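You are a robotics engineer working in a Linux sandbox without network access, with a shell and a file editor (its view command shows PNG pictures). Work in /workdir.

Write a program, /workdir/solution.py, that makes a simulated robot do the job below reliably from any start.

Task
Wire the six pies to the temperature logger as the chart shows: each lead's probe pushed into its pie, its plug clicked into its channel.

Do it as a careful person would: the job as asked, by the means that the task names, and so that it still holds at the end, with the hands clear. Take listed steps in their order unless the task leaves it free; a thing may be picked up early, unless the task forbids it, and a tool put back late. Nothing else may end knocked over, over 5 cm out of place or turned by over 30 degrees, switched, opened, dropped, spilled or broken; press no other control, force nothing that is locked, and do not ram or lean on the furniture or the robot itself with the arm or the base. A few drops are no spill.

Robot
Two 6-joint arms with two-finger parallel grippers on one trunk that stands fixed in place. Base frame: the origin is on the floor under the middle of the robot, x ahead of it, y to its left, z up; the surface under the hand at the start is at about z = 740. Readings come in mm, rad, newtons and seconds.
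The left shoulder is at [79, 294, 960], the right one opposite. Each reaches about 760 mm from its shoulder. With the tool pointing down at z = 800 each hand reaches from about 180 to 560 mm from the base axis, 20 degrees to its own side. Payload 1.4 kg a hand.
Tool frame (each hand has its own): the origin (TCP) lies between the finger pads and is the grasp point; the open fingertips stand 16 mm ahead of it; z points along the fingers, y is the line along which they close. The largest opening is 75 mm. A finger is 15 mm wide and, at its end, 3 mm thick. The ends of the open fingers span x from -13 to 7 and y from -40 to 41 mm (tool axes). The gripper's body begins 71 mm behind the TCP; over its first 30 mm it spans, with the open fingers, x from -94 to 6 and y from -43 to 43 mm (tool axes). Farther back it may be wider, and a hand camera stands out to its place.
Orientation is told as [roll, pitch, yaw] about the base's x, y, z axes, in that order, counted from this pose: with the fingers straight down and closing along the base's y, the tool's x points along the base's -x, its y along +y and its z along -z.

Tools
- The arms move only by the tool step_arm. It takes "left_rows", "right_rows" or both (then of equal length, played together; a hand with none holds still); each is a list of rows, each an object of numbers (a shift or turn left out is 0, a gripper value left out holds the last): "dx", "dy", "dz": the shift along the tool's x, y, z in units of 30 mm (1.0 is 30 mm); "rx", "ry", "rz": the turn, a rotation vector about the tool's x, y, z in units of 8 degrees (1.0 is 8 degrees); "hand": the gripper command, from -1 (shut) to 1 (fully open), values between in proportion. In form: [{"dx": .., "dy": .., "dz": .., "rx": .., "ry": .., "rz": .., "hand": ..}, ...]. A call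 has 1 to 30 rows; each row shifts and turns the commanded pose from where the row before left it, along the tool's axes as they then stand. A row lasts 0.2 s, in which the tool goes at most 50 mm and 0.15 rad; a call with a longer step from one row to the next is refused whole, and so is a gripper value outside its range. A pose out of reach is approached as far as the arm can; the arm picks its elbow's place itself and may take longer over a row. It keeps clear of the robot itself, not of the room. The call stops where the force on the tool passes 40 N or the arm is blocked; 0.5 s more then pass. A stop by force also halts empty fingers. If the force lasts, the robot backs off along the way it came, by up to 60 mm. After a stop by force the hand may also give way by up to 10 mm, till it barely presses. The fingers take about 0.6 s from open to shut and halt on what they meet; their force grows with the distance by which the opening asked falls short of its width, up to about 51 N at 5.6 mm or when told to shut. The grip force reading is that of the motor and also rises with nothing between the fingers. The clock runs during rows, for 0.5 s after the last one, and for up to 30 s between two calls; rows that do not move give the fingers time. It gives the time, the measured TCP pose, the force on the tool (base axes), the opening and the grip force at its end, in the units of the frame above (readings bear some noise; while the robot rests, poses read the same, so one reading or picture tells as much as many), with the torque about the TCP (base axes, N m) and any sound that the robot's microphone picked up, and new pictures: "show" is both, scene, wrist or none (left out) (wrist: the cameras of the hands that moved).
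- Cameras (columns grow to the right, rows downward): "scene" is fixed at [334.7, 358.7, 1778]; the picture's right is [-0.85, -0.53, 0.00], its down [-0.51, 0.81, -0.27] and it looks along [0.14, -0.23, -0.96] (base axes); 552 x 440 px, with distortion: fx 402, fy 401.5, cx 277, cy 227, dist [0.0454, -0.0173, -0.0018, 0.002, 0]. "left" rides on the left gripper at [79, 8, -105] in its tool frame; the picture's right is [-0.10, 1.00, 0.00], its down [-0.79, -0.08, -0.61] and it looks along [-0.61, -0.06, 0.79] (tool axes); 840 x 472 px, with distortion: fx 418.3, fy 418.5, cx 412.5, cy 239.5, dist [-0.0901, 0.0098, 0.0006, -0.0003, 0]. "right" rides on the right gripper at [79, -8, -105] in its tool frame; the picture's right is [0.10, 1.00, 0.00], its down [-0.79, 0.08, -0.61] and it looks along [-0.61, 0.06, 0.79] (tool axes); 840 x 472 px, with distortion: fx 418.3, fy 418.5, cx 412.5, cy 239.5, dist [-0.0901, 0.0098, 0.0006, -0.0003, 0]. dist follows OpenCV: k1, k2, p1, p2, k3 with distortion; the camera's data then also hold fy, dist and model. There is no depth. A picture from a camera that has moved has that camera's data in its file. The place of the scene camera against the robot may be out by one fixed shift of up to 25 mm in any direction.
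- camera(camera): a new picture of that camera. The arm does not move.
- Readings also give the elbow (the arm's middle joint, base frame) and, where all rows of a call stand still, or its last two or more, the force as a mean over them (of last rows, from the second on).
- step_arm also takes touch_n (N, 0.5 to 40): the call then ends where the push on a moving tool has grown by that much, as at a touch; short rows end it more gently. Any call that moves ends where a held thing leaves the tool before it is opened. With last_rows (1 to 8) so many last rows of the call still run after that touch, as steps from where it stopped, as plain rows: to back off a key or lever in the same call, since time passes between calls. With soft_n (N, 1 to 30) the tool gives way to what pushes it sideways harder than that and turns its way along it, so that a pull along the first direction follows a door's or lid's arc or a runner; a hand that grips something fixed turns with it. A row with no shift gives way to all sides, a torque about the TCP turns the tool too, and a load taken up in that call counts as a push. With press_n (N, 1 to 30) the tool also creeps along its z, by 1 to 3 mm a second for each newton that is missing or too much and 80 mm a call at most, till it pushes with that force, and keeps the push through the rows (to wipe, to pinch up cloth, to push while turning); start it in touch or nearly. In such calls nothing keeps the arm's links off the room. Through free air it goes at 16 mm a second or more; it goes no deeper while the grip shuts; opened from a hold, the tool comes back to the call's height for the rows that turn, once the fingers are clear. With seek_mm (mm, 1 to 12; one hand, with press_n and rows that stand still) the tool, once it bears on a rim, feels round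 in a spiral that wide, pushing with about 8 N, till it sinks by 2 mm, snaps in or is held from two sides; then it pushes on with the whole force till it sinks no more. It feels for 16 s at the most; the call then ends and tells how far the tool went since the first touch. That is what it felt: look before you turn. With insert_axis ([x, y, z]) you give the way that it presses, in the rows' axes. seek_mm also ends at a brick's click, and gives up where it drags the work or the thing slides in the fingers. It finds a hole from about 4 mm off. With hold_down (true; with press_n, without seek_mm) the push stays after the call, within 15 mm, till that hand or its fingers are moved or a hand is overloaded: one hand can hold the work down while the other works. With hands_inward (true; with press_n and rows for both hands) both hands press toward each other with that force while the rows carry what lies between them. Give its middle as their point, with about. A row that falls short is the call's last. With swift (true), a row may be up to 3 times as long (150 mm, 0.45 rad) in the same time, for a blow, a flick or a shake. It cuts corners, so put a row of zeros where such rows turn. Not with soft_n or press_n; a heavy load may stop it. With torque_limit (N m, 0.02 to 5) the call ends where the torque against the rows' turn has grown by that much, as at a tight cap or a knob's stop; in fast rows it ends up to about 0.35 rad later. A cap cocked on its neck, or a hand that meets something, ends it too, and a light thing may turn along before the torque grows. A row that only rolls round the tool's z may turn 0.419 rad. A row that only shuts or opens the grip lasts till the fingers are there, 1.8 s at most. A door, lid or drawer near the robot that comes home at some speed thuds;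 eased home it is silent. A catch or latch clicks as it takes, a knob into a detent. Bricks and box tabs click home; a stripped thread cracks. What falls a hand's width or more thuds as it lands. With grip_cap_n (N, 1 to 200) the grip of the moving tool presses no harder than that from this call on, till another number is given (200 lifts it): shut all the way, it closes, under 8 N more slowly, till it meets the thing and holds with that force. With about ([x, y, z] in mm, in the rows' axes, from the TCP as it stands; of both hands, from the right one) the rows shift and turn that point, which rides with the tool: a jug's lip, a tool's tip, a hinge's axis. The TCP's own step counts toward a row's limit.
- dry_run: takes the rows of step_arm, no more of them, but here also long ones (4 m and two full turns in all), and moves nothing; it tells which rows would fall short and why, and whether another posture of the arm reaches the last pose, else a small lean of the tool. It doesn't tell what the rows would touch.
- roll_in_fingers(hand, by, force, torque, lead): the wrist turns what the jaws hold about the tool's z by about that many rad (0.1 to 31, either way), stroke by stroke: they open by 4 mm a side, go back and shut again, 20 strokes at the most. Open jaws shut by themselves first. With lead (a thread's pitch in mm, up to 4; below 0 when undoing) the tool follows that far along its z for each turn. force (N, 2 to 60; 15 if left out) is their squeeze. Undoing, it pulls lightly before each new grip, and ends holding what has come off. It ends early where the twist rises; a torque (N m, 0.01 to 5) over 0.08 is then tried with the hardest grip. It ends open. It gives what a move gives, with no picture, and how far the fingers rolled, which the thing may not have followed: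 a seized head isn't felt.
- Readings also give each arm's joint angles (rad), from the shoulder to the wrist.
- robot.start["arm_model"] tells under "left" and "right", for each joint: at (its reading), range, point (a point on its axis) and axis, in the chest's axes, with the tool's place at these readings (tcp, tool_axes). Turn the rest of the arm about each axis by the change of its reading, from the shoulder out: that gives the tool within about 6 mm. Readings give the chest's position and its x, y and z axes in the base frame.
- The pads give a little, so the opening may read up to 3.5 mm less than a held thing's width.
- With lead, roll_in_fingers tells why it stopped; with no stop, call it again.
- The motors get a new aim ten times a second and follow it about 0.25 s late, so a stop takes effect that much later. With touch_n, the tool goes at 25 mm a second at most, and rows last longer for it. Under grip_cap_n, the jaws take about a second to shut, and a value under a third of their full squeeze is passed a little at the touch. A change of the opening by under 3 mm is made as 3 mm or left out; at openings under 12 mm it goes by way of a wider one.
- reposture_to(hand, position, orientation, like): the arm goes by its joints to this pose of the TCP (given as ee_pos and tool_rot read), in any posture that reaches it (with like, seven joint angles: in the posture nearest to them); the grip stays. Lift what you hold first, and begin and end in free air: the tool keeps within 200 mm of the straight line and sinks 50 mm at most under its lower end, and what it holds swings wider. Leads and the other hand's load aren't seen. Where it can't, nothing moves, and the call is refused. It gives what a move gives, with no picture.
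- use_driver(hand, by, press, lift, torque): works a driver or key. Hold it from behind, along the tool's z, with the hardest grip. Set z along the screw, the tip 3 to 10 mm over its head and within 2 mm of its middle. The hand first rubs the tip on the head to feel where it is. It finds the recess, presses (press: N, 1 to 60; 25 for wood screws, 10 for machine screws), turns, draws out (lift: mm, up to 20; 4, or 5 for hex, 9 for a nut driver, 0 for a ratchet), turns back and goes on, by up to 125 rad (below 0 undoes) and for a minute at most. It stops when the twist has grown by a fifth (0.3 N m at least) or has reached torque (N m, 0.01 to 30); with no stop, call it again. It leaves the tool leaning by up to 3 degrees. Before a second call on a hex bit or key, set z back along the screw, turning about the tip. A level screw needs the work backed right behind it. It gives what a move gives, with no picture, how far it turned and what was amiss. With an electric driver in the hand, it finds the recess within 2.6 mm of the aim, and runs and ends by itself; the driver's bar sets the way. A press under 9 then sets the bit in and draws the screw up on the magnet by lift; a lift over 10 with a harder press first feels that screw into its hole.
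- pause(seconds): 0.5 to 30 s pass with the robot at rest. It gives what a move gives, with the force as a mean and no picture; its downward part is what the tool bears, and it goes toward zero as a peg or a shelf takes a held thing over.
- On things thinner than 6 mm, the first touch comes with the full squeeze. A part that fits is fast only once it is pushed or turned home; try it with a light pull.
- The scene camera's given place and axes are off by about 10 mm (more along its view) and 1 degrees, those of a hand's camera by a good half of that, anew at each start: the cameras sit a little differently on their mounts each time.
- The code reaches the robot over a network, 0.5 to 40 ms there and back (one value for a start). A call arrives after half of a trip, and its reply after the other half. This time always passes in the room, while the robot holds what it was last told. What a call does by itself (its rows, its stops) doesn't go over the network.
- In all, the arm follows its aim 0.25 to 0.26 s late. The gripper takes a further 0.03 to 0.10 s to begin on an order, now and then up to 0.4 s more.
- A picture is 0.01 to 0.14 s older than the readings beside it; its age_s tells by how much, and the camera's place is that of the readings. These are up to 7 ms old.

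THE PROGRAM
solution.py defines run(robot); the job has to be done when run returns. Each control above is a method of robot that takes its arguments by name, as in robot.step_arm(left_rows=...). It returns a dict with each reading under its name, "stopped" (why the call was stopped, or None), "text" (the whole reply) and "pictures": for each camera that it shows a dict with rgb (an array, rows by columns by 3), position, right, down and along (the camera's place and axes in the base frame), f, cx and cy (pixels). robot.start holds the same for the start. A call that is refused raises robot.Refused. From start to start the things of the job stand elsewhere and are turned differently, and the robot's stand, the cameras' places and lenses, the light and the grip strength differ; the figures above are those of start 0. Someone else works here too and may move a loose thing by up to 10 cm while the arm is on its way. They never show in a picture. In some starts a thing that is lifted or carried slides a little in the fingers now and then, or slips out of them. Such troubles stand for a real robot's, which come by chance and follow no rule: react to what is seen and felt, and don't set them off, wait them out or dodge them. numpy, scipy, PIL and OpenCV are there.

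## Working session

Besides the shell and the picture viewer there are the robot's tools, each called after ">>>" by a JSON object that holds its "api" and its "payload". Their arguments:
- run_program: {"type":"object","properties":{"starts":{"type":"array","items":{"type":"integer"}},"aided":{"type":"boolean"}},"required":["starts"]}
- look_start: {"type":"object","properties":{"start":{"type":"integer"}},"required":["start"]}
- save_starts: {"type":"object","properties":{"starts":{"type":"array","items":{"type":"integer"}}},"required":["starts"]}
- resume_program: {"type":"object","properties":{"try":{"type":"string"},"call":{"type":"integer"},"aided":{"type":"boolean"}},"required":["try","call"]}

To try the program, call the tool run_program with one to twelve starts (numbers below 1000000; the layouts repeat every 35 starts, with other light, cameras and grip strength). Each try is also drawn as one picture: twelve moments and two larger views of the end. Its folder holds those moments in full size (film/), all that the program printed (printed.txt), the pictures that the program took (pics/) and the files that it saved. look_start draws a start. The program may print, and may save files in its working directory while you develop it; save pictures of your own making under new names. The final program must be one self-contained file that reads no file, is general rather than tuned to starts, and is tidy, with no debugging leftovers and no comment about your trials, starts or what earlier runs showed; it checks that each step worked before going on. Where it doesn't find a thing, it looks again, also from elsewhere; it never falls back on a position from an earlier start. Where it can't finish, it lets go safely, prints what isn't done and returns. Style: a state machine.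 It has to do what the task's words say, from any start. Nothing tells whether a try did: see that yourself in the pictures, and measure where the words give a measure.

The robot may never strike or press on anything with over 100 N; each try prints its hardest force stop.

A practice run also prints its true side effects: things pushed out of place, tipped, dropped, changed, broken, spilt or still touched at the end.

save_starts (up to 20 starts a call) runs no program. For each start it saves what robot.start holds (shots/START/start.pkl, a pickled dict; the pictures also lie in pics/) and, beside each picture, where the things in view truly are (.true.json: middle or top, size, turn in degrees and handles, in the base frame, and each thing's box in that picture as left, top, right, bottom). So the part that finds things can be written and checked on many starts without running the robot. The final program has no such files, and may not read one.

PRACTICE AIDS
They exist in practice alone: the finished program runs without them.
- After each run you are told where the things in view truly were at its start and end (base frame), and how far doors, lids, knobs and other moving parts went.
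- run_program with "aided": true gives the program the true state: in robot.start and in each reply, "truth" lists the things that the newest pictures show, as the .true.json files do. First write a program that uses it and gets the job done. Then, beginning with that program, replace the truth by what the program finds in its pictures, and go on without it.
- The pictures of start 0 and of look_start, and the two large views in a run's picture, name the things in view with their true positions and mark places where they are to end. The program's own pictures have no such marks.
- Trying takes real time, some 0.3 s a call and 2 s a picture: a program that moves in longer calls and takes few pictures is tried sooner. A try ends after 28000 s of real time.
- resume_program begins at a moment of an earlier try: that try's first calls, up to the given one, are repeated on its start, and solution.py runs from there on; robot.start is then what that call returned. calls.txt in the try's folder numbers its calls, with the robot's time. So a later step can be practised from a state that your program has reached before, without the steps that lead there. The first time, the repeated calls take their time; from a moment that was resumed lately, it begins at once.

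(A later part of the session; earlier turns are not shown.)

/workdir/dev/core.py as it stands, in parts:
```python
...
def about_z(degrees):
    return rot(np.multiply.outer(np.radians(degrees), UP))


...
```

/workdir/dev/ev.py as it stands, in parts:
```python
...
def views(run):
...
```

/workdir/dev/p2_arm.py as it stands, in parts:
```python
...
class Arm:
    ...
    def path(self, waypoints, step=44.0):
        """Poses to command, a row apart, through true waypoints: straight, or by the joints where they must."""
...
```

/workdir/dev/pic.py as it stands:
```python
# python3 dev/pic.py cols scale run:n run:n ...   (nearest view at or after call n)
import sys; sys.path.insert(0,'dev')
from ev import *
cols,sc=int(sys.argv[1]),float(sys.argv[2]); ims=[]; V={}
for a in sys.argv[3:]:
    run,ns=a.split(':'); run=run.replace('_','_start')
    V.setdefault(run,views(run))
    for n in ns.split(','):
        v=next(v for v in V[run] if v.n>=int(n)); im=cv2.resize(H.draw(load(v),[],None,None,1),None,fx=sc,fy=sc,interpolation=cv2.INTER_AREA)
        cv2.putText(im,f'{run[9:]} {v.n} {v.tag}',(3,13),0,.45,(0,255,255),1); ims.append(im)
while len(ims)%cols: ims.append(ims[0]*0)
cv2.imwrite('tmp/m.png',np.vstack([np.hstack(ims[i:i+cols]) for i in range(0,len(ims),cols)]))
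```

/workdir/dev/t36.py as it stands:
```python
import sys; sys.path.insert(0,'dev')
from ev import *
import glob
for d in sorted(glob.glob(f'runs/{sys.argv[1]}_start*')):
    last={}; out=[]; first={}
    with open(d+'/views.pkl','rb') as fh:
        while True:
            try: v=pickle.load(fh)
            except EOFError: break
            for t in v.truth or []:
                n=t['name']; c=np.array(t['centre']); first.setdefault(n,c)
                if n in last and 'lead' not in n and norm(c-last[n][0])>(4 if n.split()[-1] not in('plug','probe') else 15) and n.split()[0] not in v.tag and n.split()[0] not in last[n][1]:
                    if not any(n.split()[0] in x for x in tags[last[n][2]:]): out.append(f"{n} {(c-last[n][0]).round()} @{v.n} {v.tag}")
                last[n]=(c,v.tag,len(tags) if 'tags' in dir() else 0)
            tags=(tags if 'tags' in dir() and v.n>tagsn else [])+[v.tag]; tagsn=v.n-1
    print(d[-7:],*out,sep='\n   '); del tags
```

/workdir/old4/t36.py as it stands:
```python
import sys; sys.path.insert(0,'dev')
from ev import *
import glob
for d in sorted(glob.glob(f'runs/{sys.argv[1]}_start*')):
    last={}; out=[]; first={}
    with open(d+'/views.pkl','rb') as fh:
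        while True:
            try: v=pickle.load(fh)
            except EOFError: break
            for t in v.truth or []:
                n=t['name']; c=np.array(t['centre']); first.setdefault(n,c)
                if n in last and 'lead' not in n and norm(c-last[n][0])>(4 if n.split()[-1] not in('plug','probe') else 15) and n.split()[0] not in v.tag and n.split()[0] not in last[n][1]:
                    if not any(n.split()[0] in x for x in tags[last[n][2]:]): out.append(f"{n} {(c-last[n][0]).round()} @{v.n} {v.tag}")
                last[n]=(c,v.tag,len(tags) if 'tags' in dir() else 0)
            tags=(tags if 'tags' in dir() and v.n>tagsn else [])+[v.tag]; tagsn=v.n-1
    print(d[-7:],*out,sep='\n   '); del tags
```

```bash
cd /workdir; python3 dev/pic.py 2 0.9 040_483:760,768,770,772; cat dev/p3_ends.py
```

```text
# ---------------------------------------------------------------- the leads' ends in pictures

# Logarithms of red/green and blue/green, less those of the table's wood.
TINTS = {"wood": (0, 0), "crust": (.3, -.35), "grey": (-.17, .36), "red": (.85, .3), "green": (-.9, -.13),
         "blue": (-.6, 1.0), "purple": (.4, 1.35)}
BODY_RADIUS = 5.9
BODY_LENGTH = {"plug": 27.6, "probe": 33.6}
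GRIP_TO_FRONT = {kind: length - 3.2 for kind, length in BODY_LENGTH.items()}
PIN_LENGTH = {"plug": 14.0, "probe": 32.0}
PIN_RADIUS = {"plug": 1.75, "probe": 1.5}
AXIS_Z = TABLE_Z + BODY_RADIUS           # height of the axis of an end that lies on the table


def wood_colour(rgb):
    pixels = rgb[::4, ::4].reshape(-1, 3) + 1.0
    red, blue = np.log(pixels[:, [0, 2]] / pixels[:, [1]]).T
    wood = (red > .05) & (red < .5) & (blue < -.3) & (blue > -.8) & (pixels[:, 1] > 45)
    return np.median(pixels[wood], 0) if wood.sum() > 500 else None


def against_wood(image, wood):
    """Logarithms of a picture's colours less those of the wood nearby, so that shade drops out."""
    ratio = np.log((image + 3) / np.float32(wood + 3))
    small = ratio[::4, ::4]
    weight = np.float32((norm(small[..., [0, 2]] - small[..., [1]]) < .17) & (small[..., 1] > -1.5))[..., None]
    sums = cv2.GaussianBlur(np.dstack([small * weight, weight]), (0, 0), 3.5)
    return ratio - cv2.resize(sums[..., :3] / (sums[..., 3:] + .01), image.shape[1::-1])


def ramp(x):
    return np.clip(x + .5, 0, 1)


def hand_parts(width):
    """Corners of the convex parts of a gripper in its tool frame: both fingers and the body."""
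    finger = np.array([[6, 0, 16], [6, 3.5, 16], [-4, 0, 16], [-4, 3.5, 16], [6, 0, -75], [6, 31, -55],
                       [6, 31, -75], [-80, 0, -58], [-70, 34, -50], [-60, 34, -75]]) + [0, width / 2, 0]
    return [finger, finger * [1, -1, 1], box_corners((-94, -60, -100), (0, 60, -57))]


def in_tool_frame(view):
    """The view with its camera's pose given in the frame of the hand that carries it."""
    view = copy.copy(view)
    view.pos, view.R = view.mount
    return view


def own_hand(view):
    """The parts of the hand that carries the camera, in the frame in which the view's pose is given."""
    p, R = view.mount
    return [view.pos + (part - p) @ R @ view.R.T for part in hand_parts(view.width)]


class End:
    """A probe or plug: the middle of its body's front face, and the direction in which its pin points."""

    def __init__(self, kind, front, axis):
        self.kind, self.front, self.axis = kind, front, axis

    def along(self, distance):
        return self.front + np.multiply.outer(distance, self.axis)

    @property
    def tip(self):
        return self.along(PIN_LENGTH[self.kind])

    @property
    def middle(self):
        return self.along(-BODY_LENGTH[self.kind] / 2)

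    @property
    def grip(self):
        return self.along(-GRIP_TO_FRONT[self.kind])

    @property
    def raised(self):
        """How much higher its middle is than when it lies level, if it rests on the table with its rear up."""
        sine, half = -self.axis[..., 2], BODY_LENGTH[self.kind] / 2
        cosine = np.sqrt(1 - sine ** 2)
        on_tip = (half + PIN_LENGTH[self.kind]) * sine + PIN_RADIUS[self.kind] * cosine
        return np.maximum(half * sine + BODY_RADIUS * cosine, on_tip) - BODY_RADIUS

    def carried(self, p, R):
        """This end, given in the frame (p, R), in the base frame."""
        return End(self.kind, p + turn(R, self.front), turn(R, self.axis))

    def strip(self, view, along, across):
        """Points beside the axis, as a camera sees it."""
        points = self.along(along)
        return points + np.asarray(across)[..., None] * unit(np.cross(points - view.pos, self.axis))


def outline_of(kind):
    """Rows of: along, across, radius by which it bulges along, outward along and across, weight."""
    length, pin, r = BODY_LENGTH[kind], PIN_LENGTH[kind], BODY_RADIUS
    half = [(s, r, 0, 0, 1, 1) for s in np.linspace(2.5 - length, -2, 9)]
    half += [(0, t, np.sqrt((r - .3) ** 2 - t * t), 1, .2, 1.5) for t in (2.8, 3.5, 4.2)]
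    half += [(-length, t, -np.sqrt((r - .3) ** 2 - t * t), -1, .2, 2.5) for t in (4.3, 4.8)]
    half += [(-length - s, 3.7 - .105 * s, 0, 0, 1, 1) for s in (4.5, 6.5, 8.5)]
    half += [(s, PIN_RADIUS[kind], 0, 0, 1, .7) for s in np.linspace(5, pin - 5, 5)] + [(pin - .3, .3, 0, 1, 0, .5)]
    return np.vstack([half, np.array(half) * [1, -1, 1, 1, -1, 1]])


OUTLINES = {kind: outline_of(kind) for kind in BODY_LENGTH}


class Sight:
    """A view in which ends of one colour are sought, leaving out what lies behind the given convex parts.

    An end is sought among those that place(x) gives for stacks of parameters x, scaled to about a mm.
    Of its outline, only what lies less than `back` behind the front face is used."""

    def __init__(self, view, colour, hidden=(), back=50.0):
        self.view, self.back = view, back
        self.image = cv2.GaussianBlur(view.rgb.astype(np.float32), (0, 0), .7)
        self.logs = np.log(self.image + 15) @ np.float32(2 * np.eye(3) - 1 / 3)     # tints count double
        ratio = against_wood(self.image, view.wood)
        tint, brightness = ratio[..., [0, 2]] - ratio[..., [1]], ratio.mean(-1)
        distance = {name: norm(tint - np.float32(centre)) for name, centre in TINTS.items()}

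        def share(*names):
            nearest = lambda inside: np.min([d for name, d in distance.items() if (name in names) == inside], 0)
            return ramp((nearest(False) - nearest(True)) / .3)

        self.neutral, self.warm = share("grey", "wood", "crust"), share("wood", "crust")
        if colour == "white":
            self.own = share("grey") * ramp((brightness - .1) / .2)
        elif colour == "black":
            sheen = 2.6 * np.clip(tint[..., 1] - tint[..., 0], 0, .52) ** 2
            self.own = share("grey", "wood") * ramp((sheen - .72 - brightness) / .2)
        else:
            self.own = share(colour)
        self.bare = self.warm * ramp((brightness + .65) / .25) * ramp((.4 - brightness) / .2)
        self.ratio = ratio  # dev
        self.shown = 1 - np.float32(silhouette(view, hidden))
        self.layers = np.dstack([self.logs, self.own])

    def table(self, kind):
        return OUTLINES[kind][OUTLINES[kind][:, 0] > -self.back]

    def outline(self, end):
        """Points of the outline of a stack of ends, their outward directions, and their weights where in view."""
        along, across, bulge, out_along, out_across, weight = self.table(end.kind).T[..., None]
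        axis = end.axis[:, None]
        points = end.front[:, None] + along * axis
        sideways = np.cross(unit(points - self.view.pos), axis)
        sine = np.clip(norm(sideways), .35, 1)[..., None]
        points = points + (bulge * np.sqrt(1 - sine ** 2) * axis + across * sideways) / sine
        shown, seen = self.view.sample(points, self.shown)
        return points, (out_along * axis + out_across * sideways) / sine, weight[:, 0] * shown * seen

    def quality(self, end):
        """How well the picture shows the outlines of a stack of ends, from 0 to 1, and the share of them in view."""
        points, outward, weight = self.outline(end)
        table = self.table(end.kind)
        inner, outer = (self.view.sample(points + sign * outward, self.layers)[0] for sign in (-1, 1))
        body, side = table[:, 0] < 0, np.int32(table[:, 1] > 0)
        votes = weight[:, None] * (body & (side == [[0], [1]])) + 1e-6
        paint = (votes @ inner / votes.sum(-1, keepdims=True))[:, side]
        unlike = lambda a, b: 1 - 1 / (1 + np.sum((a - b)[..., :3] ** 2, -1) / .12)
        edge = unlike(inner, outer)
        painted = np.maximum(unlike(outer, paint) - unlike(inner, paint), inner[..., 3] - outer[..., 3])
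        value = np.where(table[:, 0] <= 0, (edge + painted) * (.3 + .2 * inner[..., 3]), edge)
        seen = weight.sum(1) / table[:, 5].sum()
        return np.sum(value * weight, 1) / table[:, 5].sum() / (.7 * seen + .3), seen

    def search(self, place, spans):
        """The best parameters on a grid of unit steps, and their quality."""
        trials = np.array(list(itertools.product(*[np.arange(-n, n + 1.0) for n in spans])))
        scores = self.quality(place(trials))[0] - .03 * np.sum((trials / np.maximum(spans, 1)) ** 2, 1)
        return trials[scores.argmax()], scores.max()

    def refine(self, place, x, spread):
        """The end near place(x) whose outline lies on the picture's edges; spread is how far from 0 x may be."""
        for reach in (1.4, 1.0, .8):
            points, outward, weight = (part[0] for part in self.outline(place(x[None])))
            steps = np.linspace(-reach, reach, 15)
            profile = self.view.sample(points[:, None] + steps[:, None] * outward[:, None], self.image)[0]
            slope = norm(np.gradient(profile, steps, axis=1)) ** 4 + 1e-3
            edges = self.view.project(points + (slope @ steps / slope.sum(1))[:, None] * outward)
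            normals = self.view.project(points + outward) - self.view.project(points)
            normals *= (np.sqrt(weight) * np.minimum(slope.max(1) ** .25 / 30, 1) / .15 / norm(normals) ** 2)[:, None]
            for _ in range(3):
                trials = x + .01 * np.eye(len(x) + 1, len(x), -1)
                r = np.sum((self.view.project(self.outline(place(trials))[0]) - edges) * normals, -1)
                J, trust = (r[1:] - r[0]) / .01, 1 / (1 + r[0] ** 2 / 4)
                prior = 1 / np.square(spread)
                x = x - np.linalg.solve(J * trust @ J.T + np.diag(prior), J * trust @ r[0] + prior * x)
        stack = place(x[None])
        end = End(stack.kind, stack.front[0], stack.axis[0])
        end.quality, end.seen = (value[0] for value in self.quality(stack))
        return end

    def band(self, end, layer, first, last, across):
        """A layer's values in rows across the axis, from first to last along it; rows out of view are left out."""
        points = end.strip(self.view, np.arange(first, last)[:, None], [across])
        shown, seen = self.view.sample(points, self.shown)
        seen = (seen & (shown > .5)).all(1)
        return self.view.sample(points, layer)[0][seen if seen.mean() > .5 else seen & False]

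    def needle(self, end, first, last):
        """How clearly a thin colourless line runs along the axis ahead of the body, from 0 to 1; NaN if hidden."""
        across = [-3.6, -1.2, -.6, 0, .6, 1.2, 3.6]
        band, neutral, warm = (self.band(end, layer, first, last, across) for layer in (self.logs, self.neutral, self.warm))
        band = band[(neutral.min(1) > .5) & (warm.max(1) > .5)]
        contrast = norm(band[:, 1:-1, None] - band[:, None, [0, -1]]).min(2).max(1)
        return ramp((np.median(contrast) - .26) / .24) if len(band) > 2 else np.nan

    def pointing(self, end):
        """Above 0 if what is ahead of the body differs more from it in colour than what is behind it."""
        length = BODY_LENGTH[end.kind]
        bands = [self.band(end, self.logs, first, first + 7, [-1, 0, 1]) for first in (5, -length / 2 - 3, -length - 11)]
        if min(map(len, bands)) == 0:
            return np.nan
        ahead, body, behind = (np.median(band.max(1), 0) for band in bands)
        return np.tanh(norm(ahead - body) - norm(behind - body))


def level_end(kind, middle, yaw):
    """Placing of an end that lies level: along, across, and turned in steps of 4 degrees."""
    def place(x):
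        axis = about_z(yaw + 4 * x[:, 2])[..., 0]
        return End(kind, middle + x[:, :2] @ about_z(yaw).T[:2] + axis * BODY_LENGTH[kind] / 2, axis)
    return place


def pitched_end(kind, middle, yaw, eye, pitch):
    """Placing as in level_end, but with the rear held up by a pitch and steps of 6 degrees, on the same line of sight."""
    def place(x):
        level = level_end(kind, middle, yaw)(x)
        axis = (about_z(heading(level.axis)) @ about_y(np.maximum(pitch + 6 * x[:, 3], 0)))[..., 0]
        toward = eye - level.middle
        centre = level.middle + toward * (End(kind, level.front, axis).raised / toward[:, 2])[:, None]
        return End(kind, centre + axis * BODY_LENGTH[kind] / 2, axis)
    return place


def likely_bodies(sight, middle, half):
    """Middles and directions of the blobs in a patch that have the size of an end's body."""
    grid = plane_grid(middle[0] - half[0], middle[0] + half[0], middle[1] - half[1], middle[1] + half[1], AXIS_Z, 1.5)
    own, seen = sight.view.sample(grid, sight.own * sight.shown)
    offsets = 1.5 * np.stack(np.mgrid[-13:14, -13:14], -1)
    yaws, responses = np.arange(0, 180, 12), []
    for yaw in yaws:
        along, across = np.moveaxis(offsets @ about_z(yaw)[:2, :2], -1, 0)
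        strips = [(np.abs(along) < 17) & (np.abs(across - at) < width) for at, width in ((0, 5), (-10, 2), (10, 2))]
        inner, *sides = (cv2.filter2D(own * seen, -1, strip / strip.sum()) for strip in strips)
        responses.append(inner - .45 * np.sum(sides, 0))
    best = np.max(responses, 0)
    for _ in range(6):
        peak = np.unravel_index(best.argmax(), best.shape)
        if best[peak] < .4:
            return
        yaw = yaws[np.argmax([response[peak] for response in responses])]
        yield grid[peak], yaw
        best[np.all(np.abs((grid - grid[peak]) @ about_z(yaw)) < [34, 9, 1], -1)] = 0


def end_at(sight, kinds, pitched, middle, yaw):
    """The end that best explains a blob, with its score and whether its kind and direction are sure; or None."""
    fits = []
    for kind, flip in itertools.product(kinds, (0, 180)):
        place = pitched_end(kind, middle, yaw + flip, sight.view.pos, 24) if pitched else level_end(kind, middle, yaw + flip)
        spans = (9, 3, 5, 4) if pitched else (9, 3, 3)
        end = sight.refine(place, sight.search(place, spans)[0], np.full(len(spans), 9.0))
        signs = np.array([sight.needle(end, 5, 11), sight.pointing(end), sight.needle(end, 17, 30) - .5])
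        end.score = end.quality + np.nan_to_num(signs) @ [.1, .25, .3 if kind == "probe" else -.3]
        end.told = np.isfinite(signs[1:1 + len(kinds)]).all()
        fits.append(end)
    end, second = sorted(fits, key=lambda end: -end.score)[:2]
    across = sight.band(end, sight.own, 3 - BODY_LENGTH[end.kind], -2, [-10, -4, -2, 0, 2, 4, 10])
    across = across.mean(0) if len(across) else np.zeros(7)
    end.filled = np.sort(across[1:6])[2] - .35 * across[[0, 6]].sum()
    end.lead = end.score - second.score
    end.sure = end.lead > (.08 if end.told else .25) and end.seen > .7 and end.quality > .45
    return end if end.score > .5 and end.quality > .33 and end.filled > .5 else None


def lying_ends(sight, kinds, middle, half, pitched=False):
    """The ends that lie in a patch, level or perhaps pitched, the clearest first."""
    ends = filter(None, (end_at(sight, kinds, pitched, *blob) for blob in likely_bodies(sight, middle, half)))
    ends = sorted(ends, key=lambda end: -end.score)
    return [end for k, end in enumerate(ends) if all(norm(end.middle - other.middle) > 11 for other in ends[:k])]


def near_held(held):
    """Placing near a held end, in the tool frame: along it, across it, toward a finger, swung and skewed."""
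    sideways = np.array([0.0, 1, 0])
    across = unit(np.cross(sideways, held.axis))

    def place(x):
        axis = unit(about_y(2 * x[:, 3]) @ held.axis + .04 * x[:, 4:] * sideways)
        return End(held.kind, held.grip + x[:, :3] @ [held.axis, across, sideways] + GRIP_TO_FRONT[held.kind] * axis, axis)
    return place
```

View /workdir/tmp/m.png

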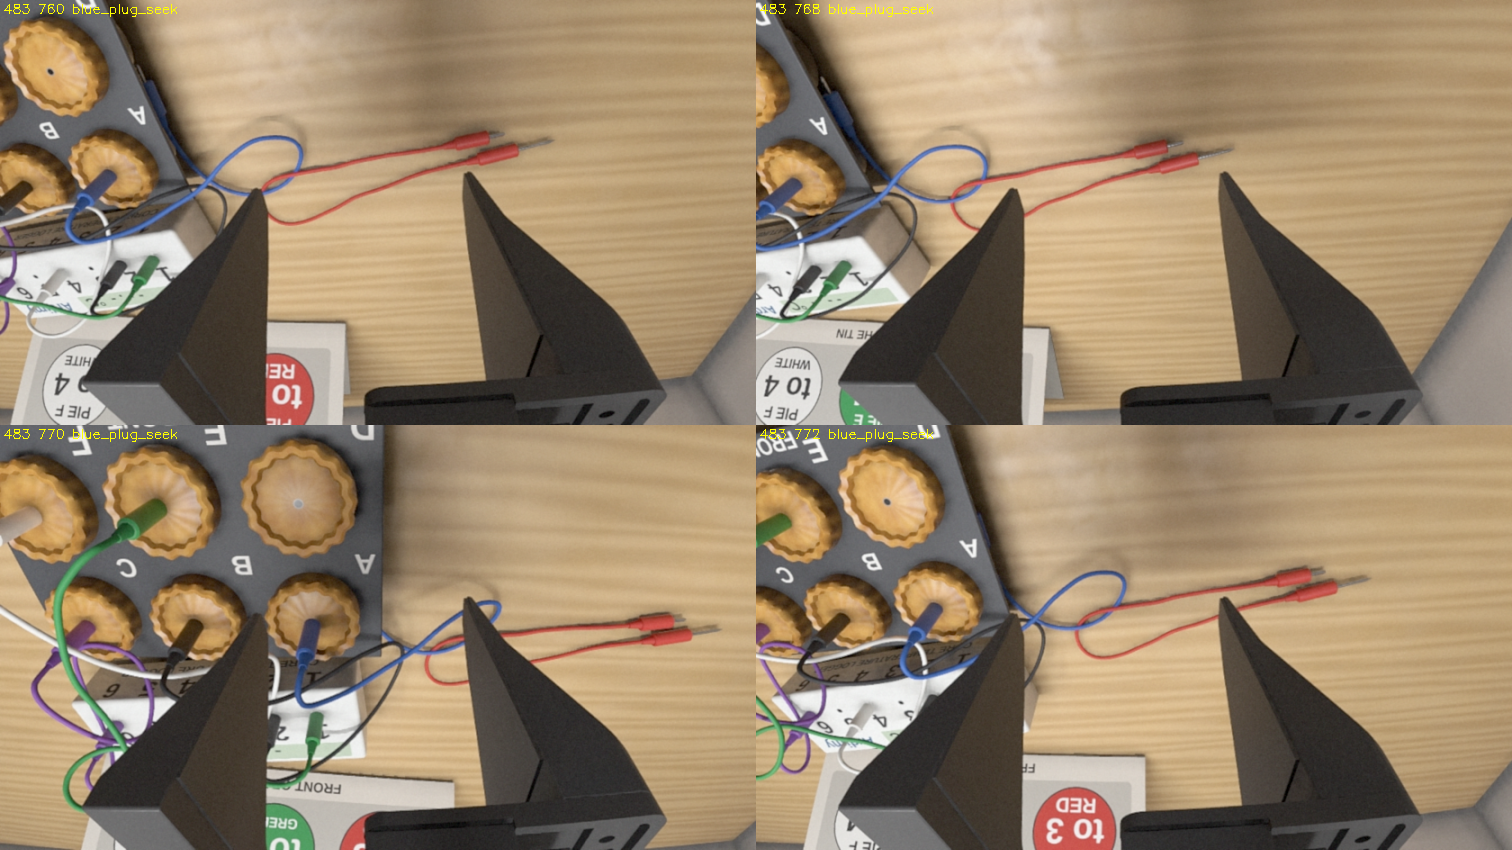

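```bash
cd /workdir; cat dev/ev.py; ls runs | cut -c1-3 | uniq -c | tr '\n' ' '; cat > dev/t60.py <<'E'
# where the second end is, in the tin frame, through the first end's handling
import sys,glob; sys.path.insert(0,'dev')
from ev import *
first={'black':'probe','white':'probe','purple':'plug','green':'plug','blue':'probe','red':'probe'}
for run in sys.argv[2:]:
  for d in sorted(glob.glob(f'runs/{run}_start*')):
    V=views(d[5:])
    for c in sys.argv[1].split(','):
        k1=first[c]; k2='plug' if k1=='probe' else 'probe'; s=1 if c in('green','blue','red') else -1
        out={}
        for v in V:
            if not v.tag.startswith(c) or v.tin is None: continue
            t=[t for t in v.truth or [] if t['name']==f'{c} {k2}']
            if not t: continue
            st=v.tag.split('_',2); key=st[2] if st[1]==k1 else '2'+st[2]
            q=(np.array(t[0]['centre'])-[v.tin[0],v.tin[1],0])@about_z(v.tin[2])*[1,s,1]
            if key in('seek','lift','hover','2seek','2approach'): out.setdefault(key,q)
            if key=='swing': out.setdefault('meet',q); out[key]=q
        print(d[5:8],d[14:],f'L{int(d[14:])%35}',c,*[f"{k}({q[0]:.0f},{q[1]:.0f}{','+str(int(q[2])) if q[2]>749 else ''})" for k,q in out.items() if k!='2approach' or '2seek' not in out])
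E
python3 dev/t60.py blue,red,green,black,white 040
```

```text
import sys,time,pickle,glob,json; sys.path.insert(0,'dev')
from core import *
import harness as H
np.set_printoptions(precision=1,suppress=True,linewidth=200)
def views(run):
    out=[]; fh=open(f'runs/{run}/views.pkl','rb')
    files={f:np.array(json.load(open(f))['position']) for f in glob.glob(f'runs/{run}/pics/*t.json')}
    used=set()
    while 1:
        try: v=pickle.load(fh)
        except EOFError: break
        c=[f for f in sorted(files) if f.endswith(v.arm+'.json') and f not in used and norm(files[f]-v.read_pose[0])<.2]
        if not c: continue
        used.add(c[0]); v.file=c[0][:-4]+'png'; out.append(v)
    return out
def load(v): v.rgb=cv2.imread(v.file)[...,::-1].copy(); return v
def truths(vs):
    T={}
    for v in vs:
        for t in v.truth or []:
            if t['name'].endswith(('plug','probe')):
                c,k=t['name'].split(); ax=-about_z(t['yaw']+90)[:,0]
                if ax[0]>0: ax=-ax
                T.setdefault((c,k),End(k,np.array(t['centre'])+ax*(11 if k=='plug' else 6),ax))
    return T
class FakeRig(Rig):
    def __init__(s,v): s.tin,s.logger=v.tin,v.logger
def one(run):
    vs=views(run); T=truths(vs); rows=[]
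    for v in vs:
        if v.tag not in('over','close','hover') and not(run.startswith('012') and v.n in(65,67,69,71)and v.tin is not None and v.width>20): continue
        load(v); furn=[placed(box_corners(lo,hi),pose,0) for pose,lo,hi in FakeRig(v).boxes()[:3]]
        for c in COL[v.arm]:
            if (c,'plug') not in T or (c,'probe') not in T: continue
            s=Sight(v,c,furn+own_hand(v)); mid=(T[c,'plug'].middle+T[c,'probe'].middle)/2
            es=lying_ends(s,('plug','probe'),(380,mid[1]),(210,220))
            for k in('plug','probe'):
                t=T[c,k]; pts=t.along(np.linspace(-45,PIN_LENGTH[k]+8,9))[None]+np.array([[[0,14,0]],[[0,-14,0]]])
                sh,se=v.sample(pts,s.shown); vis=(sh*se).mean()
                near=[e for e in es if norm(e.middle-t.middle)<27 and all(norm(e.middle-t.middle)<=norm(e.middle-T[c,j].middle)+14 for j in('plug','probe'))]
                e=min(near,key=lambda e:(e.kind!=k,-e.score)) if near else None
                if e is not None: e.used=True
                st='miss' if e is None else 'ok' if e.kind==k and e.axis@t.axis>.9 else 'flip' if e.kind==k else 'kind'
                rows.append((run,v.n,v.tag,c,k,st,vis,e,v))
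            for e in es:
                if not hasattr(e,'used'): rows.append((run,v.n,v.tag,c,e.kind,'false',1,e,v))
    return rows
COL={'left':('green','blue','red'),'right':('black','white')}
if __name__=='__main__':
    from multiprocessing import Pool
    if len(sys.argv)>1: COL={'left':(),'right':('black','white')}
    rows=sum(Pool(2).map(one,[r.split('/')[-1] for r in sorted(glob.glob('runs/013*'))+['runs/012_start0']]),[])
    from collections import Counter
    for c in('green','blue','red','black','white'):
        r=[x for x in rows if x[3]==c and x[6]>.95]
        if r: print(c,dict(Counter((x[5],bool(x[7] and x[7].sure)) for x in r)),'ok score pct',np.percentile([x[7].score for x in r if x[5]=='ok'],[0,5,50]).round(2).tolist(),'q',np.percentile([x[7].quality for x in r if x[5]=='ok'],[0,5,50]).round(2).tolist())
    bad=[x for x in rows if x[5]!='ok' and (x[6]>.95 and x[5]=='miss' or x[7] and x[7].sure)]
    ims=[]
    for x in bad[:36]:
        e=x[7] or truths(views(x[0]))[x[3],x[4]]
        im=H.draw(x[8],[e],None,55,2); cv2.putText(im,f'{x[0][-1]}.{x[1]} {x[3]} {x[4]} {x[5]}',(2,14),0,.5,(255,255,255),1)
        if x[7]: cv2.putText(im,f's{e.score:.2f} q{e.quality:.2f} f{e.filled:.2f} l{e.lead:.2f}',(2,212),0,.42,(255,255,255),1)
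        ims.append(im)
    print(len(bad))
    while len(ims)%6: ims.append(ims[0]*0)
    if ims: cv2.imwrite('tmp/m.png',np.vstack([np.hstack(ims[i:i+6]) for i in range(0,len(ims),6)]))
      1 003       4 004       2 005       1 006       1 007       1 008       1 009       1 010       1 011       2 012       8 013       2 014       1 015       1 016       6 017       1 018       1 019       1 020       4 021       1 022       4 023       6 024      10 025       1 026      12 027       1 028       1 029       1 030      12 031      12 032       9 033      10 034       4 035       4 036       4 037       4 038       2 039      12 040       1 041       1 042       1 043       1 044 040 455 L0 blue seek(34,261) lift(33,259) meet(20,253) swing(18,253) hover(14,251) 2seek(16,241)
040 455 L0 red seek(-31,361) lift(-30,360) meet(-43,329) swing(-44,327) hover(-38,275) 2seek(-20,236)
040 455 L0 green seek(14,196) lift(14,196) meet(-26,215) swing(-25,217) hover(9,197) 2seek(10,190)
040 455 L0 black seek(-48,248) lift(-48,250) meet(-53,255) swing(-53,255) hover(-30,224) 2seek(-32,219)
040 455 L0 white seek(45,352) lift(46,353) meet(43,356) swing(44,355) hover(31,270) 2seek(30,268)
040 459 L4 blue seek(130,293) lift(131,292) meet(99,274) swing(97,274) hover(94,275) 2seek(97,268)
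040 459 L4 red seek(17,196,751) lift(16,204,750) meet(18,205,749) swing(18,205,749) hover(14,205,749) 2seek(18,205,749)
040 459 L4 green seek(19,253) lift(18,254) meet(-19,301) swing(-18,302) hover(-20,303) 2seek(2,265)
040 459 L4 black seek(120,248) lift(120,248) meet(111,239) swing(110,238,749) hover(105,236,750) 2seek(105,236,750)
040 459 L4 white seek(-70,226) lift(-72,226) meet(-79,228) swing(-80,230,749) hover(-83,213) 2seek(-77,210)
040 461 L6 blue seek(47,155,757) lift(43,155,756) meet(43,155,756) swing(43,155,756) hover(39,154,751) 2seek(40,156,751)
040 461 L6 red seek(-89,385) lift(-90,382) meet(-92,366) swing(-93,365) hover(-71,293) 2seek(-68,295)
040 461 L6 green seek(-96,265) lift(-96,266) meet(-106,276) swing(-106,277) hover(-37,284) 2seek(-34,287)
040 461 L6 black seek(39,227) lift(40,229) meet(28,243) swing(28,244) hover(33,212) 2seek(30,208)
040 461 L6 white seek(61,322) lift(61,323) meet(52,319) swing(52,319) hover(42,268) 2seek(37,268)
040 465 L10 blue seek(65,272) lift(64,269) meet(37,258) swing(35,259) hover(38,260) 2seek(57,227)
040 465 L10 red seek(-93,360) lift(-93,358) meet(-91,326) swing(-92,325) hover(-82,289) 2seek(-79,290)
040 465 L10 green seek(-25,255) lift(-25,256) meet(-33,270) swing(-33,271) hover(28,233) 2seek(30,236)
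040 465 L10 black seek(-23,258) lift(-23,259) meet(-24,265) swing(-24,265) hover(-3,209) 2seek(-5,205)
040 465 L10 white seek(83,335) lift(83,336) meet(77,341) swing(78,341) hover(55,229) 2seek(56,229)
040 467 L12 blue seek(-84,274) lift(-84,273) meet(-89,262) swing(-89,261) hover(-67,231) 2seek(-37,223)
040 467 L12 red seek(-81,352) lift(-83,350) meet(-91,329) swing(-92,328) hover(-71,273) 2seek(-49,248)
040 467 L12 green seek(-68,226) lift(-67,227) meet(-92,248) swing(-92,249) hover(45,191) 2seek(46,193)
040 467 L12 black seek(128,244) lift(128,244) meet(118,239) swing(118,239) hover(116,221) 2seek(116,221)
040 467 L12 white seek(-62,221) lift(-66,220) meet(-72,222) swing(-72,222) hover(-74,218) 2seek(-72,218)
040 468 L13 blue seek(36,324) lift(36,323) meet(19,314) swing(17,314) hover(18,297) 2seek(23,256)
040 468 L13 red seek(-103,400) lift(-104,398) meet(-73,320) swing(-74,320) hover(-68,274) 2seek(-53,278)
040 468 L13 green seek(-31,261) lift(-31,262) meet(-45,273) swing(-44,275) hover(16,238) 2seek(18,242)
040 468 L13 black seek(-25,199) lift(-25,202) meet(-26,209) swing(-26,211) hover(-33,204) 2seek(-35,201)
040 468 L13 white seek(33,192) lift(35,193) meet(41,201) swing(42,203) hover(38,201) 2seek(33,197)
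040 474 L19 blue seek(-61,303) lift(-62,300) meet(-69,290) swing(-70,289) hover(-36,225) 2seek(-21,228)
040 474 L19 red seek(-77,384) lift(-78,381) meet(-59,318) swing(-61,317) hover(-51,254) 2seek(-32,220)
040 474 L19 green seek(32,238) lift(31,238) meet(1,280) swing(1,279) hover(2,278) 2seek(2,278)
040 474 L19 black seek(-57,233) lift(-57,232) meet(-62,240) swing(-63,242) hover(-51,220) 2seek(-54,215)
040 474 L19 white seek(17,314) lift(18,315) meet(18,319) swing(18,319) hover(12,263) 2seek(11,261)
040 477 L22 blue seek(-48,314) lift(-37,312,830) meet(20,190,915) swing(28,181,909) hover(46,74,865) 2seek(-34,324)
040 477 L22 red seek(92,435) lift(92,434) meet(79,352) swing(77,351) hover(38,249) 2seek(30,245)
040 477 L22 green seek(56,225) lift(56,227) meet(44,240) swing(44,242) hover(52,222) 2seek(53,222)
040 477 L22 black seek(65,204) lift(57,207) meet(41,211) swing(40,214) hover(38,211) 2seek(37,210)
040 477 L22 white seek(-17,329) lift(-17,331) meet(-16,336) swing(-16,336) hover(-6,265) 2seek(-8,263)
040 483 L28 blue seek(117,265) lift(114,262) meet(18,116) swing(18,114) hover(19,110) 2seek(15,103)
040 483 L28 red seek(96,355) lift(94,355) meet(84,347) swing(81,345) hover(85,275) 2seek(87,276)
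040 483 L28 green seek(-18,246) lift(-18,247) meet(-22,260) swing(-22,261) hover(-7,256) 2seek(54,203)
040 483 L28 black seek(-4,242) lift(-4,245) meet(-8,250) swing(-9,251) hover(14,205) 2seek(12,203)
040 483 L28 white seek(-52,338) lift(-51,340) meet(-51,345) swing(-51,345) hover(-25,247) 2seek(-24,244)
040 486 L31 blue seek(-48,258) lift(-50,256) meet(-57,247) swing(-58,246) hover(-49,220) 2seek(-55,215)
040 486 L31 red seek(-41,355) lift(-43,354) meet(-45,325) swing(-45,324) hover(-39,265) 2seek(-27,266)
040 486 L31 green seek(29,226) lift(22,234) meet(13,241) swing(1,235) hover(1,232) 2seek(1,232)
040 486 L31 black seek(-67,208) lift(-67,208) meet(-77,214) swing(-77,216) hover(-55,193) 2seek(-54,190)
040 486 L31 white seek(56,246) lift(57,247) meet(45,254) swing(44,255) hover(37,254) 2seek(35,254)
040 487 L32 blue seek(49,271) lift(49,270) meet(6,244) swing(4,243) hover(-2,242) 2seek(4,244)
040 487 L32 red seek(89,209) lift(80,214) meet(26,144,762) swing(29,133,765) hover(22,138,758) 2seek(20,141,757)
040 487 L32 green seek(27,184) lift(28,186) meet(24,193) swing(26,196) hover(25,193) 2seek(27,196)
040 487 L32 black seek(-110,227) lift(-110,229) meet(-113,233) swing(-113,233) hover(-53,196) 2seek(-53,195)
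040 487 L32 white seek(-29,334) lift(-30,336) meet(-33,337) swing(-44,341) hover(-26,281) 2seek(-30,284)
040 489 L34 blue seek(105,296) lift(104,294) meet(84,291) swing(81,291) hover(80,290) 2seek(82,275)
040 489 L34 red seek(48,405) lift(48,403) meet(26,386) swing(25,386) hover(18,297) 2seek(22,296)
040 489 L34 green seek(62,241) lift(62,241) meet(15,285) swing(16,285) hover(66,248) 2seek(69,250)
040 489 L34 black seek(92,235) lift(92,236) meet(78,230) swing(78,230) hover(77,230) 2seek(76,230)
040 489 L34 white seek(-84,282) lift(-84,283) meet(-86,288) swing(-85,288) hover(-73,263) 2seek(-64,263)
```

```bash
cd /workdir; grep "STATE red\|TROUBLE\|meeting\|grasp plan" runs/040_start487/log.txt | tail -42 | cut -c1-130; grep -A3 "blue_probe_swing" runs/040_start483/log.txt | cut -c1-150
```

```text
[714 643] grasp plan [0. 0.] gap 18 room 0.40 cost 0
[727 652] meeting [-10. 190.  35.  20.] room 0.42
[794 715] grasp plan [8. 7.] gap 5 room 0.57 cost 10
[807 724] meeting [-10. 190.  35.  20.] room 0.46
[869 787] grasp plan [0. 0.] gap 19 room 0.72 cost 0
[882 796] meeting [-10. 190.  35.  20.] room 0.46
[951 858] grasp plan [0. 0.] gap 143 room 0.59 cost 0
[967 869] meeting [-10. 190.  35.  20.] room 0.47
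[1038 934] grasp plan [0. 0.] gap 25 room 0.67 cost 0
[1051 943] meeting [-10. 190.  35.  20.] room 0.47
[1115 1004] STATE red_probe_seek cpu42
[1123 1013] STATE red_probe_approach cpu44 [459.0, 260.0, 746.0] 90
[1123 1013] grasp plan [0. 0.] gap 18 room 0.66 cost 0
[1126 1015] STATE red_probe_pick cpu45
[1134 1022] STATE red_probe_lift cpu45
[1136 1023] STATE red_probe_swing cpu45
[1136 1023] meeting [-10. 190.  35.  20.] room 0.46
[1152 1043] STATE red_probe_hover cpu46
[1160 1049] STATE red_probe_enter cpu47
[1181 1067] STATE red_probe_push cpu47
[1196 1076] STATE red_probe_release cpu47
[1201 1081] STATE red_plug_seek cpu47
[1205 1086] STATE red_plug_approach cpu48 [382.0, 178.0, 757.0] 50
[1205 1086] grasp plan [24.  0.] gap -8 room 0.69 cost 75
[1208 1088] STATE red_plug_pick cpu48
[1212 1092] TROUBLE something is in the left hand's way
[1212 1092] STATE red_plug_recover cpu48 [385.0, 178.0, 757.0] 50
[1215 1094] STATE red_plug_retreat cpu48
[1225 1109] STATE red_plug_seek cpu49
[1229 1112] STATE red_plug_approach cpu49 [387.0, 178.0, 757.0] 50
[1229 1112] grasp plan [24.  0.] gap -6 room 0.72 cost 64
[1232 1114] STATE red_plug_pick cpu50
[1236 1118] TROUBLE something is in the left hand's way
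[1236 1118] STATE red_plug_recover cpu50 [385.0, 178.0, 758.0] 49
[1239 1120] STATE red_plug_retreat cpu50
[1249 1135] STATE red_plug_seek cpu51
[1253 1138] STATE red_plug_approach cpu51 [385.0, 178.0, 758.0] 49
[1253 1138] grasp plan [24.  0.] gap -8 room 0.71 cost 73
[1256 1140] STATE red_plug_pick cpu51
[1260 1144] TROUBLE something is in the left hand's way
[1260 1144] STATE red_plug_recover cpu51 [389.0, 176.0, 757.0] 50
[1263 1146] STATE red_plug_retreat cpu52
[686 613] STATE blue_probe_swing cpu27
[686 613] swings [1.0, 1.0, 1.0, 1.0, 1.0, 0.9, 0.9, 0.9, 0.8, 0.8, 0.8, 0.8, 0.8] 21 31 59
[686 613] meeting [-10. 190.  35.  20.] room 0.32
[689 619] watch [-0.9  0.5  9.7] swing 89.9 q0.85 seen1.00 w10.3
```

```bash
cd /workdir; python3 dev/pic.py 3 0.66 040_483:671,686,689 040_487:1117,1136,1139,1203,1205,1208
```

```text
(no output)
```

View /workdir/tmp/m.png

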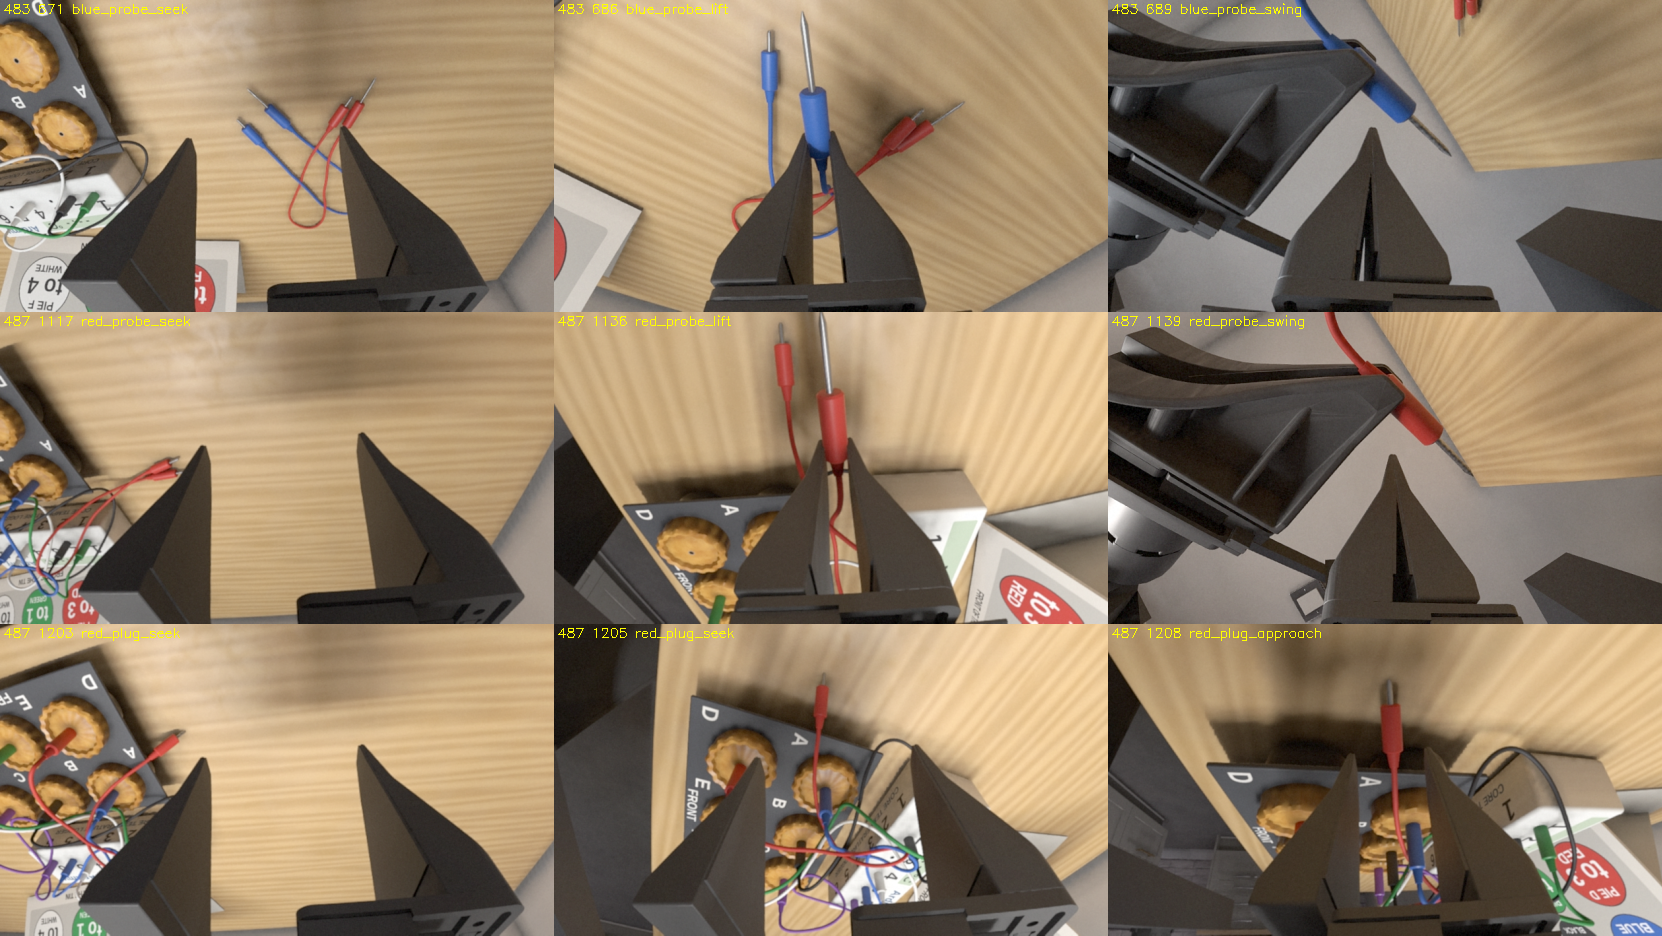

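```bash
cd /workdir; for s in 459 474 477 487 483; do echo == $s; grep "TROUBLE\|MOVED\|RESYNC.*stopped\|match" runs/040_start$s/log.txt | cut -c1-170 | head -12; done; python3 dev/t36.py 040 | tail -20
```

```text
== 459
[661 594] match logger [-11.1  -5.5   6. ] 0.52 here 0.15
[661 594] MOVED logger [-11.6  -5.5   6.3] [2, 4]
[872 782] RESYNC left stopped in row 3 (left hand): the held thing left the tool; the commanded pose is now the measured one [ 53.6 -45.8  16.6] ['t: 781.5', 'stopped in 
[873 782] TROUBLE the blue probe has left the fingers
[1170 1032] match tin [-3.2  4.4  0. ] 0.71 here 0.67
[1172 1034] match logger [2.9 0.7 0. ] 0.46 here 0.44
== 474
[78 72] TROUBLE the black probe lies where the hand cannot take it
[723 641] match tin [ 3.2 85.5  0. ] 0.60 here 0.58
[853 771] match tin [-1.4  4.5  0. ] 0.62 here 0.60
[937 846] match logger [-11.3  66.4  21. ] 0.29 here 0.26
[1014 911] match tin [-1.4  4.5  0. ] 0.56 here 0.55
[1096 983] match logger [-6.  -0.3  3. ] 0.36 here 0.30
[1096 983] TROUBLE the logger is not where it was
[1117 1007] match tin [-1.5  0.   0. ] 0.69 here 0.69
[1119 1008] match logger [-4.4 -1.7  3. ] 0.43 here 0.36
[1162 1055] match logger [-7.  71.7  3. ] 0.32 here 0.26
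[1205 1093] match tin [-1.5  1.5  0. ] 0.70 here 0.70
[1207 1094] match logger [-4.5 -0.2  3. ] 0.37 here 0.29
== 477
[152 127] RESYNC right stopped in row 2 (right hand): the force on the tool passed its limit at 54 N (the readings are from after the stop); the commanded pose is now the
[783 693] TROUBLE the blue probe is not found
[791 700] match tin [-1.5  0.   0. ] 0.76 here 0.76
[793 702] match logger [0. 0. 0.] 0.57 here 0.57
[1059 932] TROUBLE the blue probe does not find its hole
[1080 955] match tin [-3.  -1.5  0. ] 0.75 here 0.74
[1082 957] match logger [3.  1.5 0. ] 0.57 here 0.57
[1147 1020] match logger [ 3. -3.  0.] 0.37 here 0.32
[1314 1168] match logger [ 3. -3.  0.] 0.37 here 0.30
== 487
[167 146] RESYNC right stopped in row 1 (right hand): the force on the tool passed its limit at 40 N (the readings are from after the stop); the commanded pose is now the
[442 400] TROUBLE the white probe does not find its hole
[905 821] match tin [-1.8  2.8  0. ] 0.67 here 0.66
[990 895] match tin [-3.3  2.7  0. ] 0.67 here 0.66
[1157 1047] match tin [-3.6  5.7  0. ] 0.63 here 0.59
[1212 1092] TROUBLE something is in the left hand's way
[1222 1105] match tin [-3.3  2.7  0. ] 0.70 here 0.70
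[1224 1106] match logger [120.4 -84.6  12. ] 0.47 here 0.40
[1236 1118] TROUBLE something is in the left hand's way
[1246 1131] match tin [-3.1  1.2  0. ] 0.70 here 0.69
[1248 1132] match logger [118.9 -85.   12. ] 0.46 here 0.41
[1260 1144] TROUBLE something is in the left hand's way
== 483
[784 710] TROUBLE the blue plug is not found
[787 712] TROUBLE 1.0026666666666664 is not a number from -1 to 1
[817 751] TROUBLE the blue plug is not found
[820 753] TROUBLE 1.0026666666666664 is not a number from -1 to 1
[1013 934] TROUBLE the blue plug is not found
[1021 943] match tin [-1.6  3.   0. ] 0.71 here 0.71
[1023 945] match logger [ 1.6 -1.3  0. ] 0.50 here 0.50
[1058 986] TROUBLE the blue plug is not found
[1061 990] TROUBLE 1.0026666666666664 is not a number from -1 to 1
   green probe [-21.  24.   0.] @429 white_plug_unhook
   green plug [-73.  52.   0.] @429 white_plug_unhook
   green plug [  1.   1. -18.] @454 white_plug_release
   temperature logger [-4.  0. -1.] @937 blue_plug_hover
tart477
tart483
   red plug [-15. -12.  -1.] @689 blue_probe_swing
   red plug [ 11. -23.   0.] @709 blue_probe_hover
   blue plug [-21.   7.   0.] @857 red_probe_hover
tart486
   green plug [ 0. -5. 17.] @388 white_plug_unhook
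   green probe [-24.  18.   0.] @421 white_plug_unhook
   green plug [-79.  39.   0.] @421 white_plug_unhook
   green plug [  1.   1. -17.] @446 white_plug_release
tart487
   red plug [ -3. -15.   1.] @970 blue_probe_swing
   red probe [ 31. -33.   0.] @988 blue_probe_hover
   red probe [  42. -135.    0.] @1074 blue_plug_hover
   red plug [  48. -127.    0.] @1074 blue_plug_hover
tart489
```

```bash
cd /workdir; python3 dev/t36.py 040 | head -22; grep -B14 -A6 "54 N" runs/040_start477/log.txt | cut -c1-170; grep -B8 -A4 "at 40 N" runs/040_start487/log.txt | cut -c1-170
```

```text
tart455
   temperature logger [-11.   3.  -1.] @1029 red_plug_enter
tart459
   green plug [ 1. -5. 16.] @404 white_plug_unhook
   green probe [-36.  27.   0.] @431 white_plug_unhook
   green plug [-69.  28.   0.] @431 white_plug_unhook
   green plug [ -1.   0. -16.] @456 white_plug_release
   black plug [-15.  -4.   0.] @643 green_plug_swing
   red probe [18. -4.  1.] @797 blue_probe_lift
   red probe [  72. -121.   16.] @800 blue_probe_swing
   red plug [ 29. -92.  14.] @800 blue_probe_swing
   red probe [ 25. -98. -12.] @816 blue_probe_hover
   red plug [  46. -120.    2.] @816 blue_probe_hover
   red probe [-5. 38. -8.] @874 blue_probe_recover
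   red plug [-10.  28.  -5.] @874 blue_probe_recover
   red probe [-4. 16. -1.] @912 blue_probe_release
   temperature logger [-13.  -3.  -1.] @952 blue_plug_enter
tart461
   blue plug [ 17. -50.   0.] @562 green_plug_swing
   blue plug [ 63. -74.   1.] @586 green_plug_hover
   blue plug [-12.  11.   2.] @645 green_probe_lift
   blue plug [-21. -30.   1.] @648 green_probe_swing
[121 113] touch 1 miss 1.7 -0.1 seen True depth 1.3 by reading [ 2.4 -0.5  1.4] [0.4 0.9 2. ]
[123 116] stir 4.5 [ 0.3  1.  -3.5] [ 1.9  0.3 -0.4]
[125 117] sink 8.8 [ 1.   2.4 -0.1]
[127 118] caught 2.2 [-1.2  2.   0. ] [ 0.3 -1.2 -0.7]
[129 119] caught 4.4 [ 1.8 -1.3  0.2] [ 0.8  3.6 -0.1]
[131 120] STATE black_probe_push cpu7
[133 121] press 8 depth 11.3 [-0.7  0.5 -1.2] [0.5 0.4 8.1] None False
[135 122] press 12 depth 12.2 [-0.5 -0.5 -2.1] [ 1.3  0.9 12. ] None False
[137 123] press 16 depth 13.7 [-2.2 -0.5 -3.6] [ 0.5 -0.3 16.3] None False
[139 124] press 20 depth 18.2 [-5.3 -2.4 -8.1] [ 1.   0.3 18.4] None False
[141 125] press 24 depth 32.6 [ -4.2  -2.  -22.7] [ 5.   5.  10.7] None False
[145 125] wrist 0.5 1
[146 126] press 28 depth 41.3 [ -4.6  -1.4 -31.6] [-4.5 -2.9 29.6] None True
[151 126] wrist 0.25 1
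[152 127] RESYNC right stopped in row 2 (right hand): the force on the tool passed its limit at 54 N (the readings are from after the stop); the commanded pose is now the
[152 127] press 28 depth 34.2 [  1.4   4.  -24.4] [-1.6 -2.   0.1] stopped in row 2 (right hand): the force on the tool passed its limit at 54 N (the readings are from af
[154 128] press 4 depth 34.1 [  1.    3.9 -24.7] [-2.  -2.5  4.5] None True
[155 129] STATE black_probe_release cpu7
[160 135] STATE choose cpu7 [320.0, -79.0, 798.0] 1
[160 135] STATE black_plug_seek cpu7
[162 137] ends black | plug [ 309.8 -281.9  745.9] 64 q0.86 s1.02 l0.25 f1.00 True
[164 140] ends black | plug [ 310.3 -281.3  745.9] 64 q0.84 s1.13 l0.51 f1.00 True
[161 142] nudge right asked 4.1 left [-2.2 -1.5  1.3] F [1.2 1.8 0.4]
[162 143] nudge right asked 4.5 left [-1.5 -1.3 -3.8] F [-1.6 -0.4  4.9]
[163 143] refit [ 0.3 -0.1  0. ] 35.9 q0.54 seen1.00
[163 143] at table [ 2.3 -0.3  0.5] table 741.6 lifted 0.0
[164 144] nudge right asked 3.0 left [-1.2 -0.6  1.6] F [-0.5  0.1 -0.9]
[165 145] nudge right asked 3.9 left [ 0.  -1.1 -3.7] F [-1.1 -0.4  4.5]
[166 145] refit [-1.   0.7 -0.1] 35.6 q0.58 seen1.00
[166 145] at table [1.6 0.2 0.6] table 741.4 lifted 0.0
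[167 146] RESYNC right stopped in row 1 (right hand): the force on the tool passed its limit at 40 N (the readings are from after the stop); the commanded pose is now the
[167 146] gripped 10.4
[168 147] STATE black_plug_lift cpu10
[170 148] in hand [ 1.3  0.1 10.7] swing 99.3 skew -0.1 farther 1.2 q0.72 gain0.03 seen0.70 w10.4 needle 0.00
[170 148] STATE black_plug_swing cpu10
```

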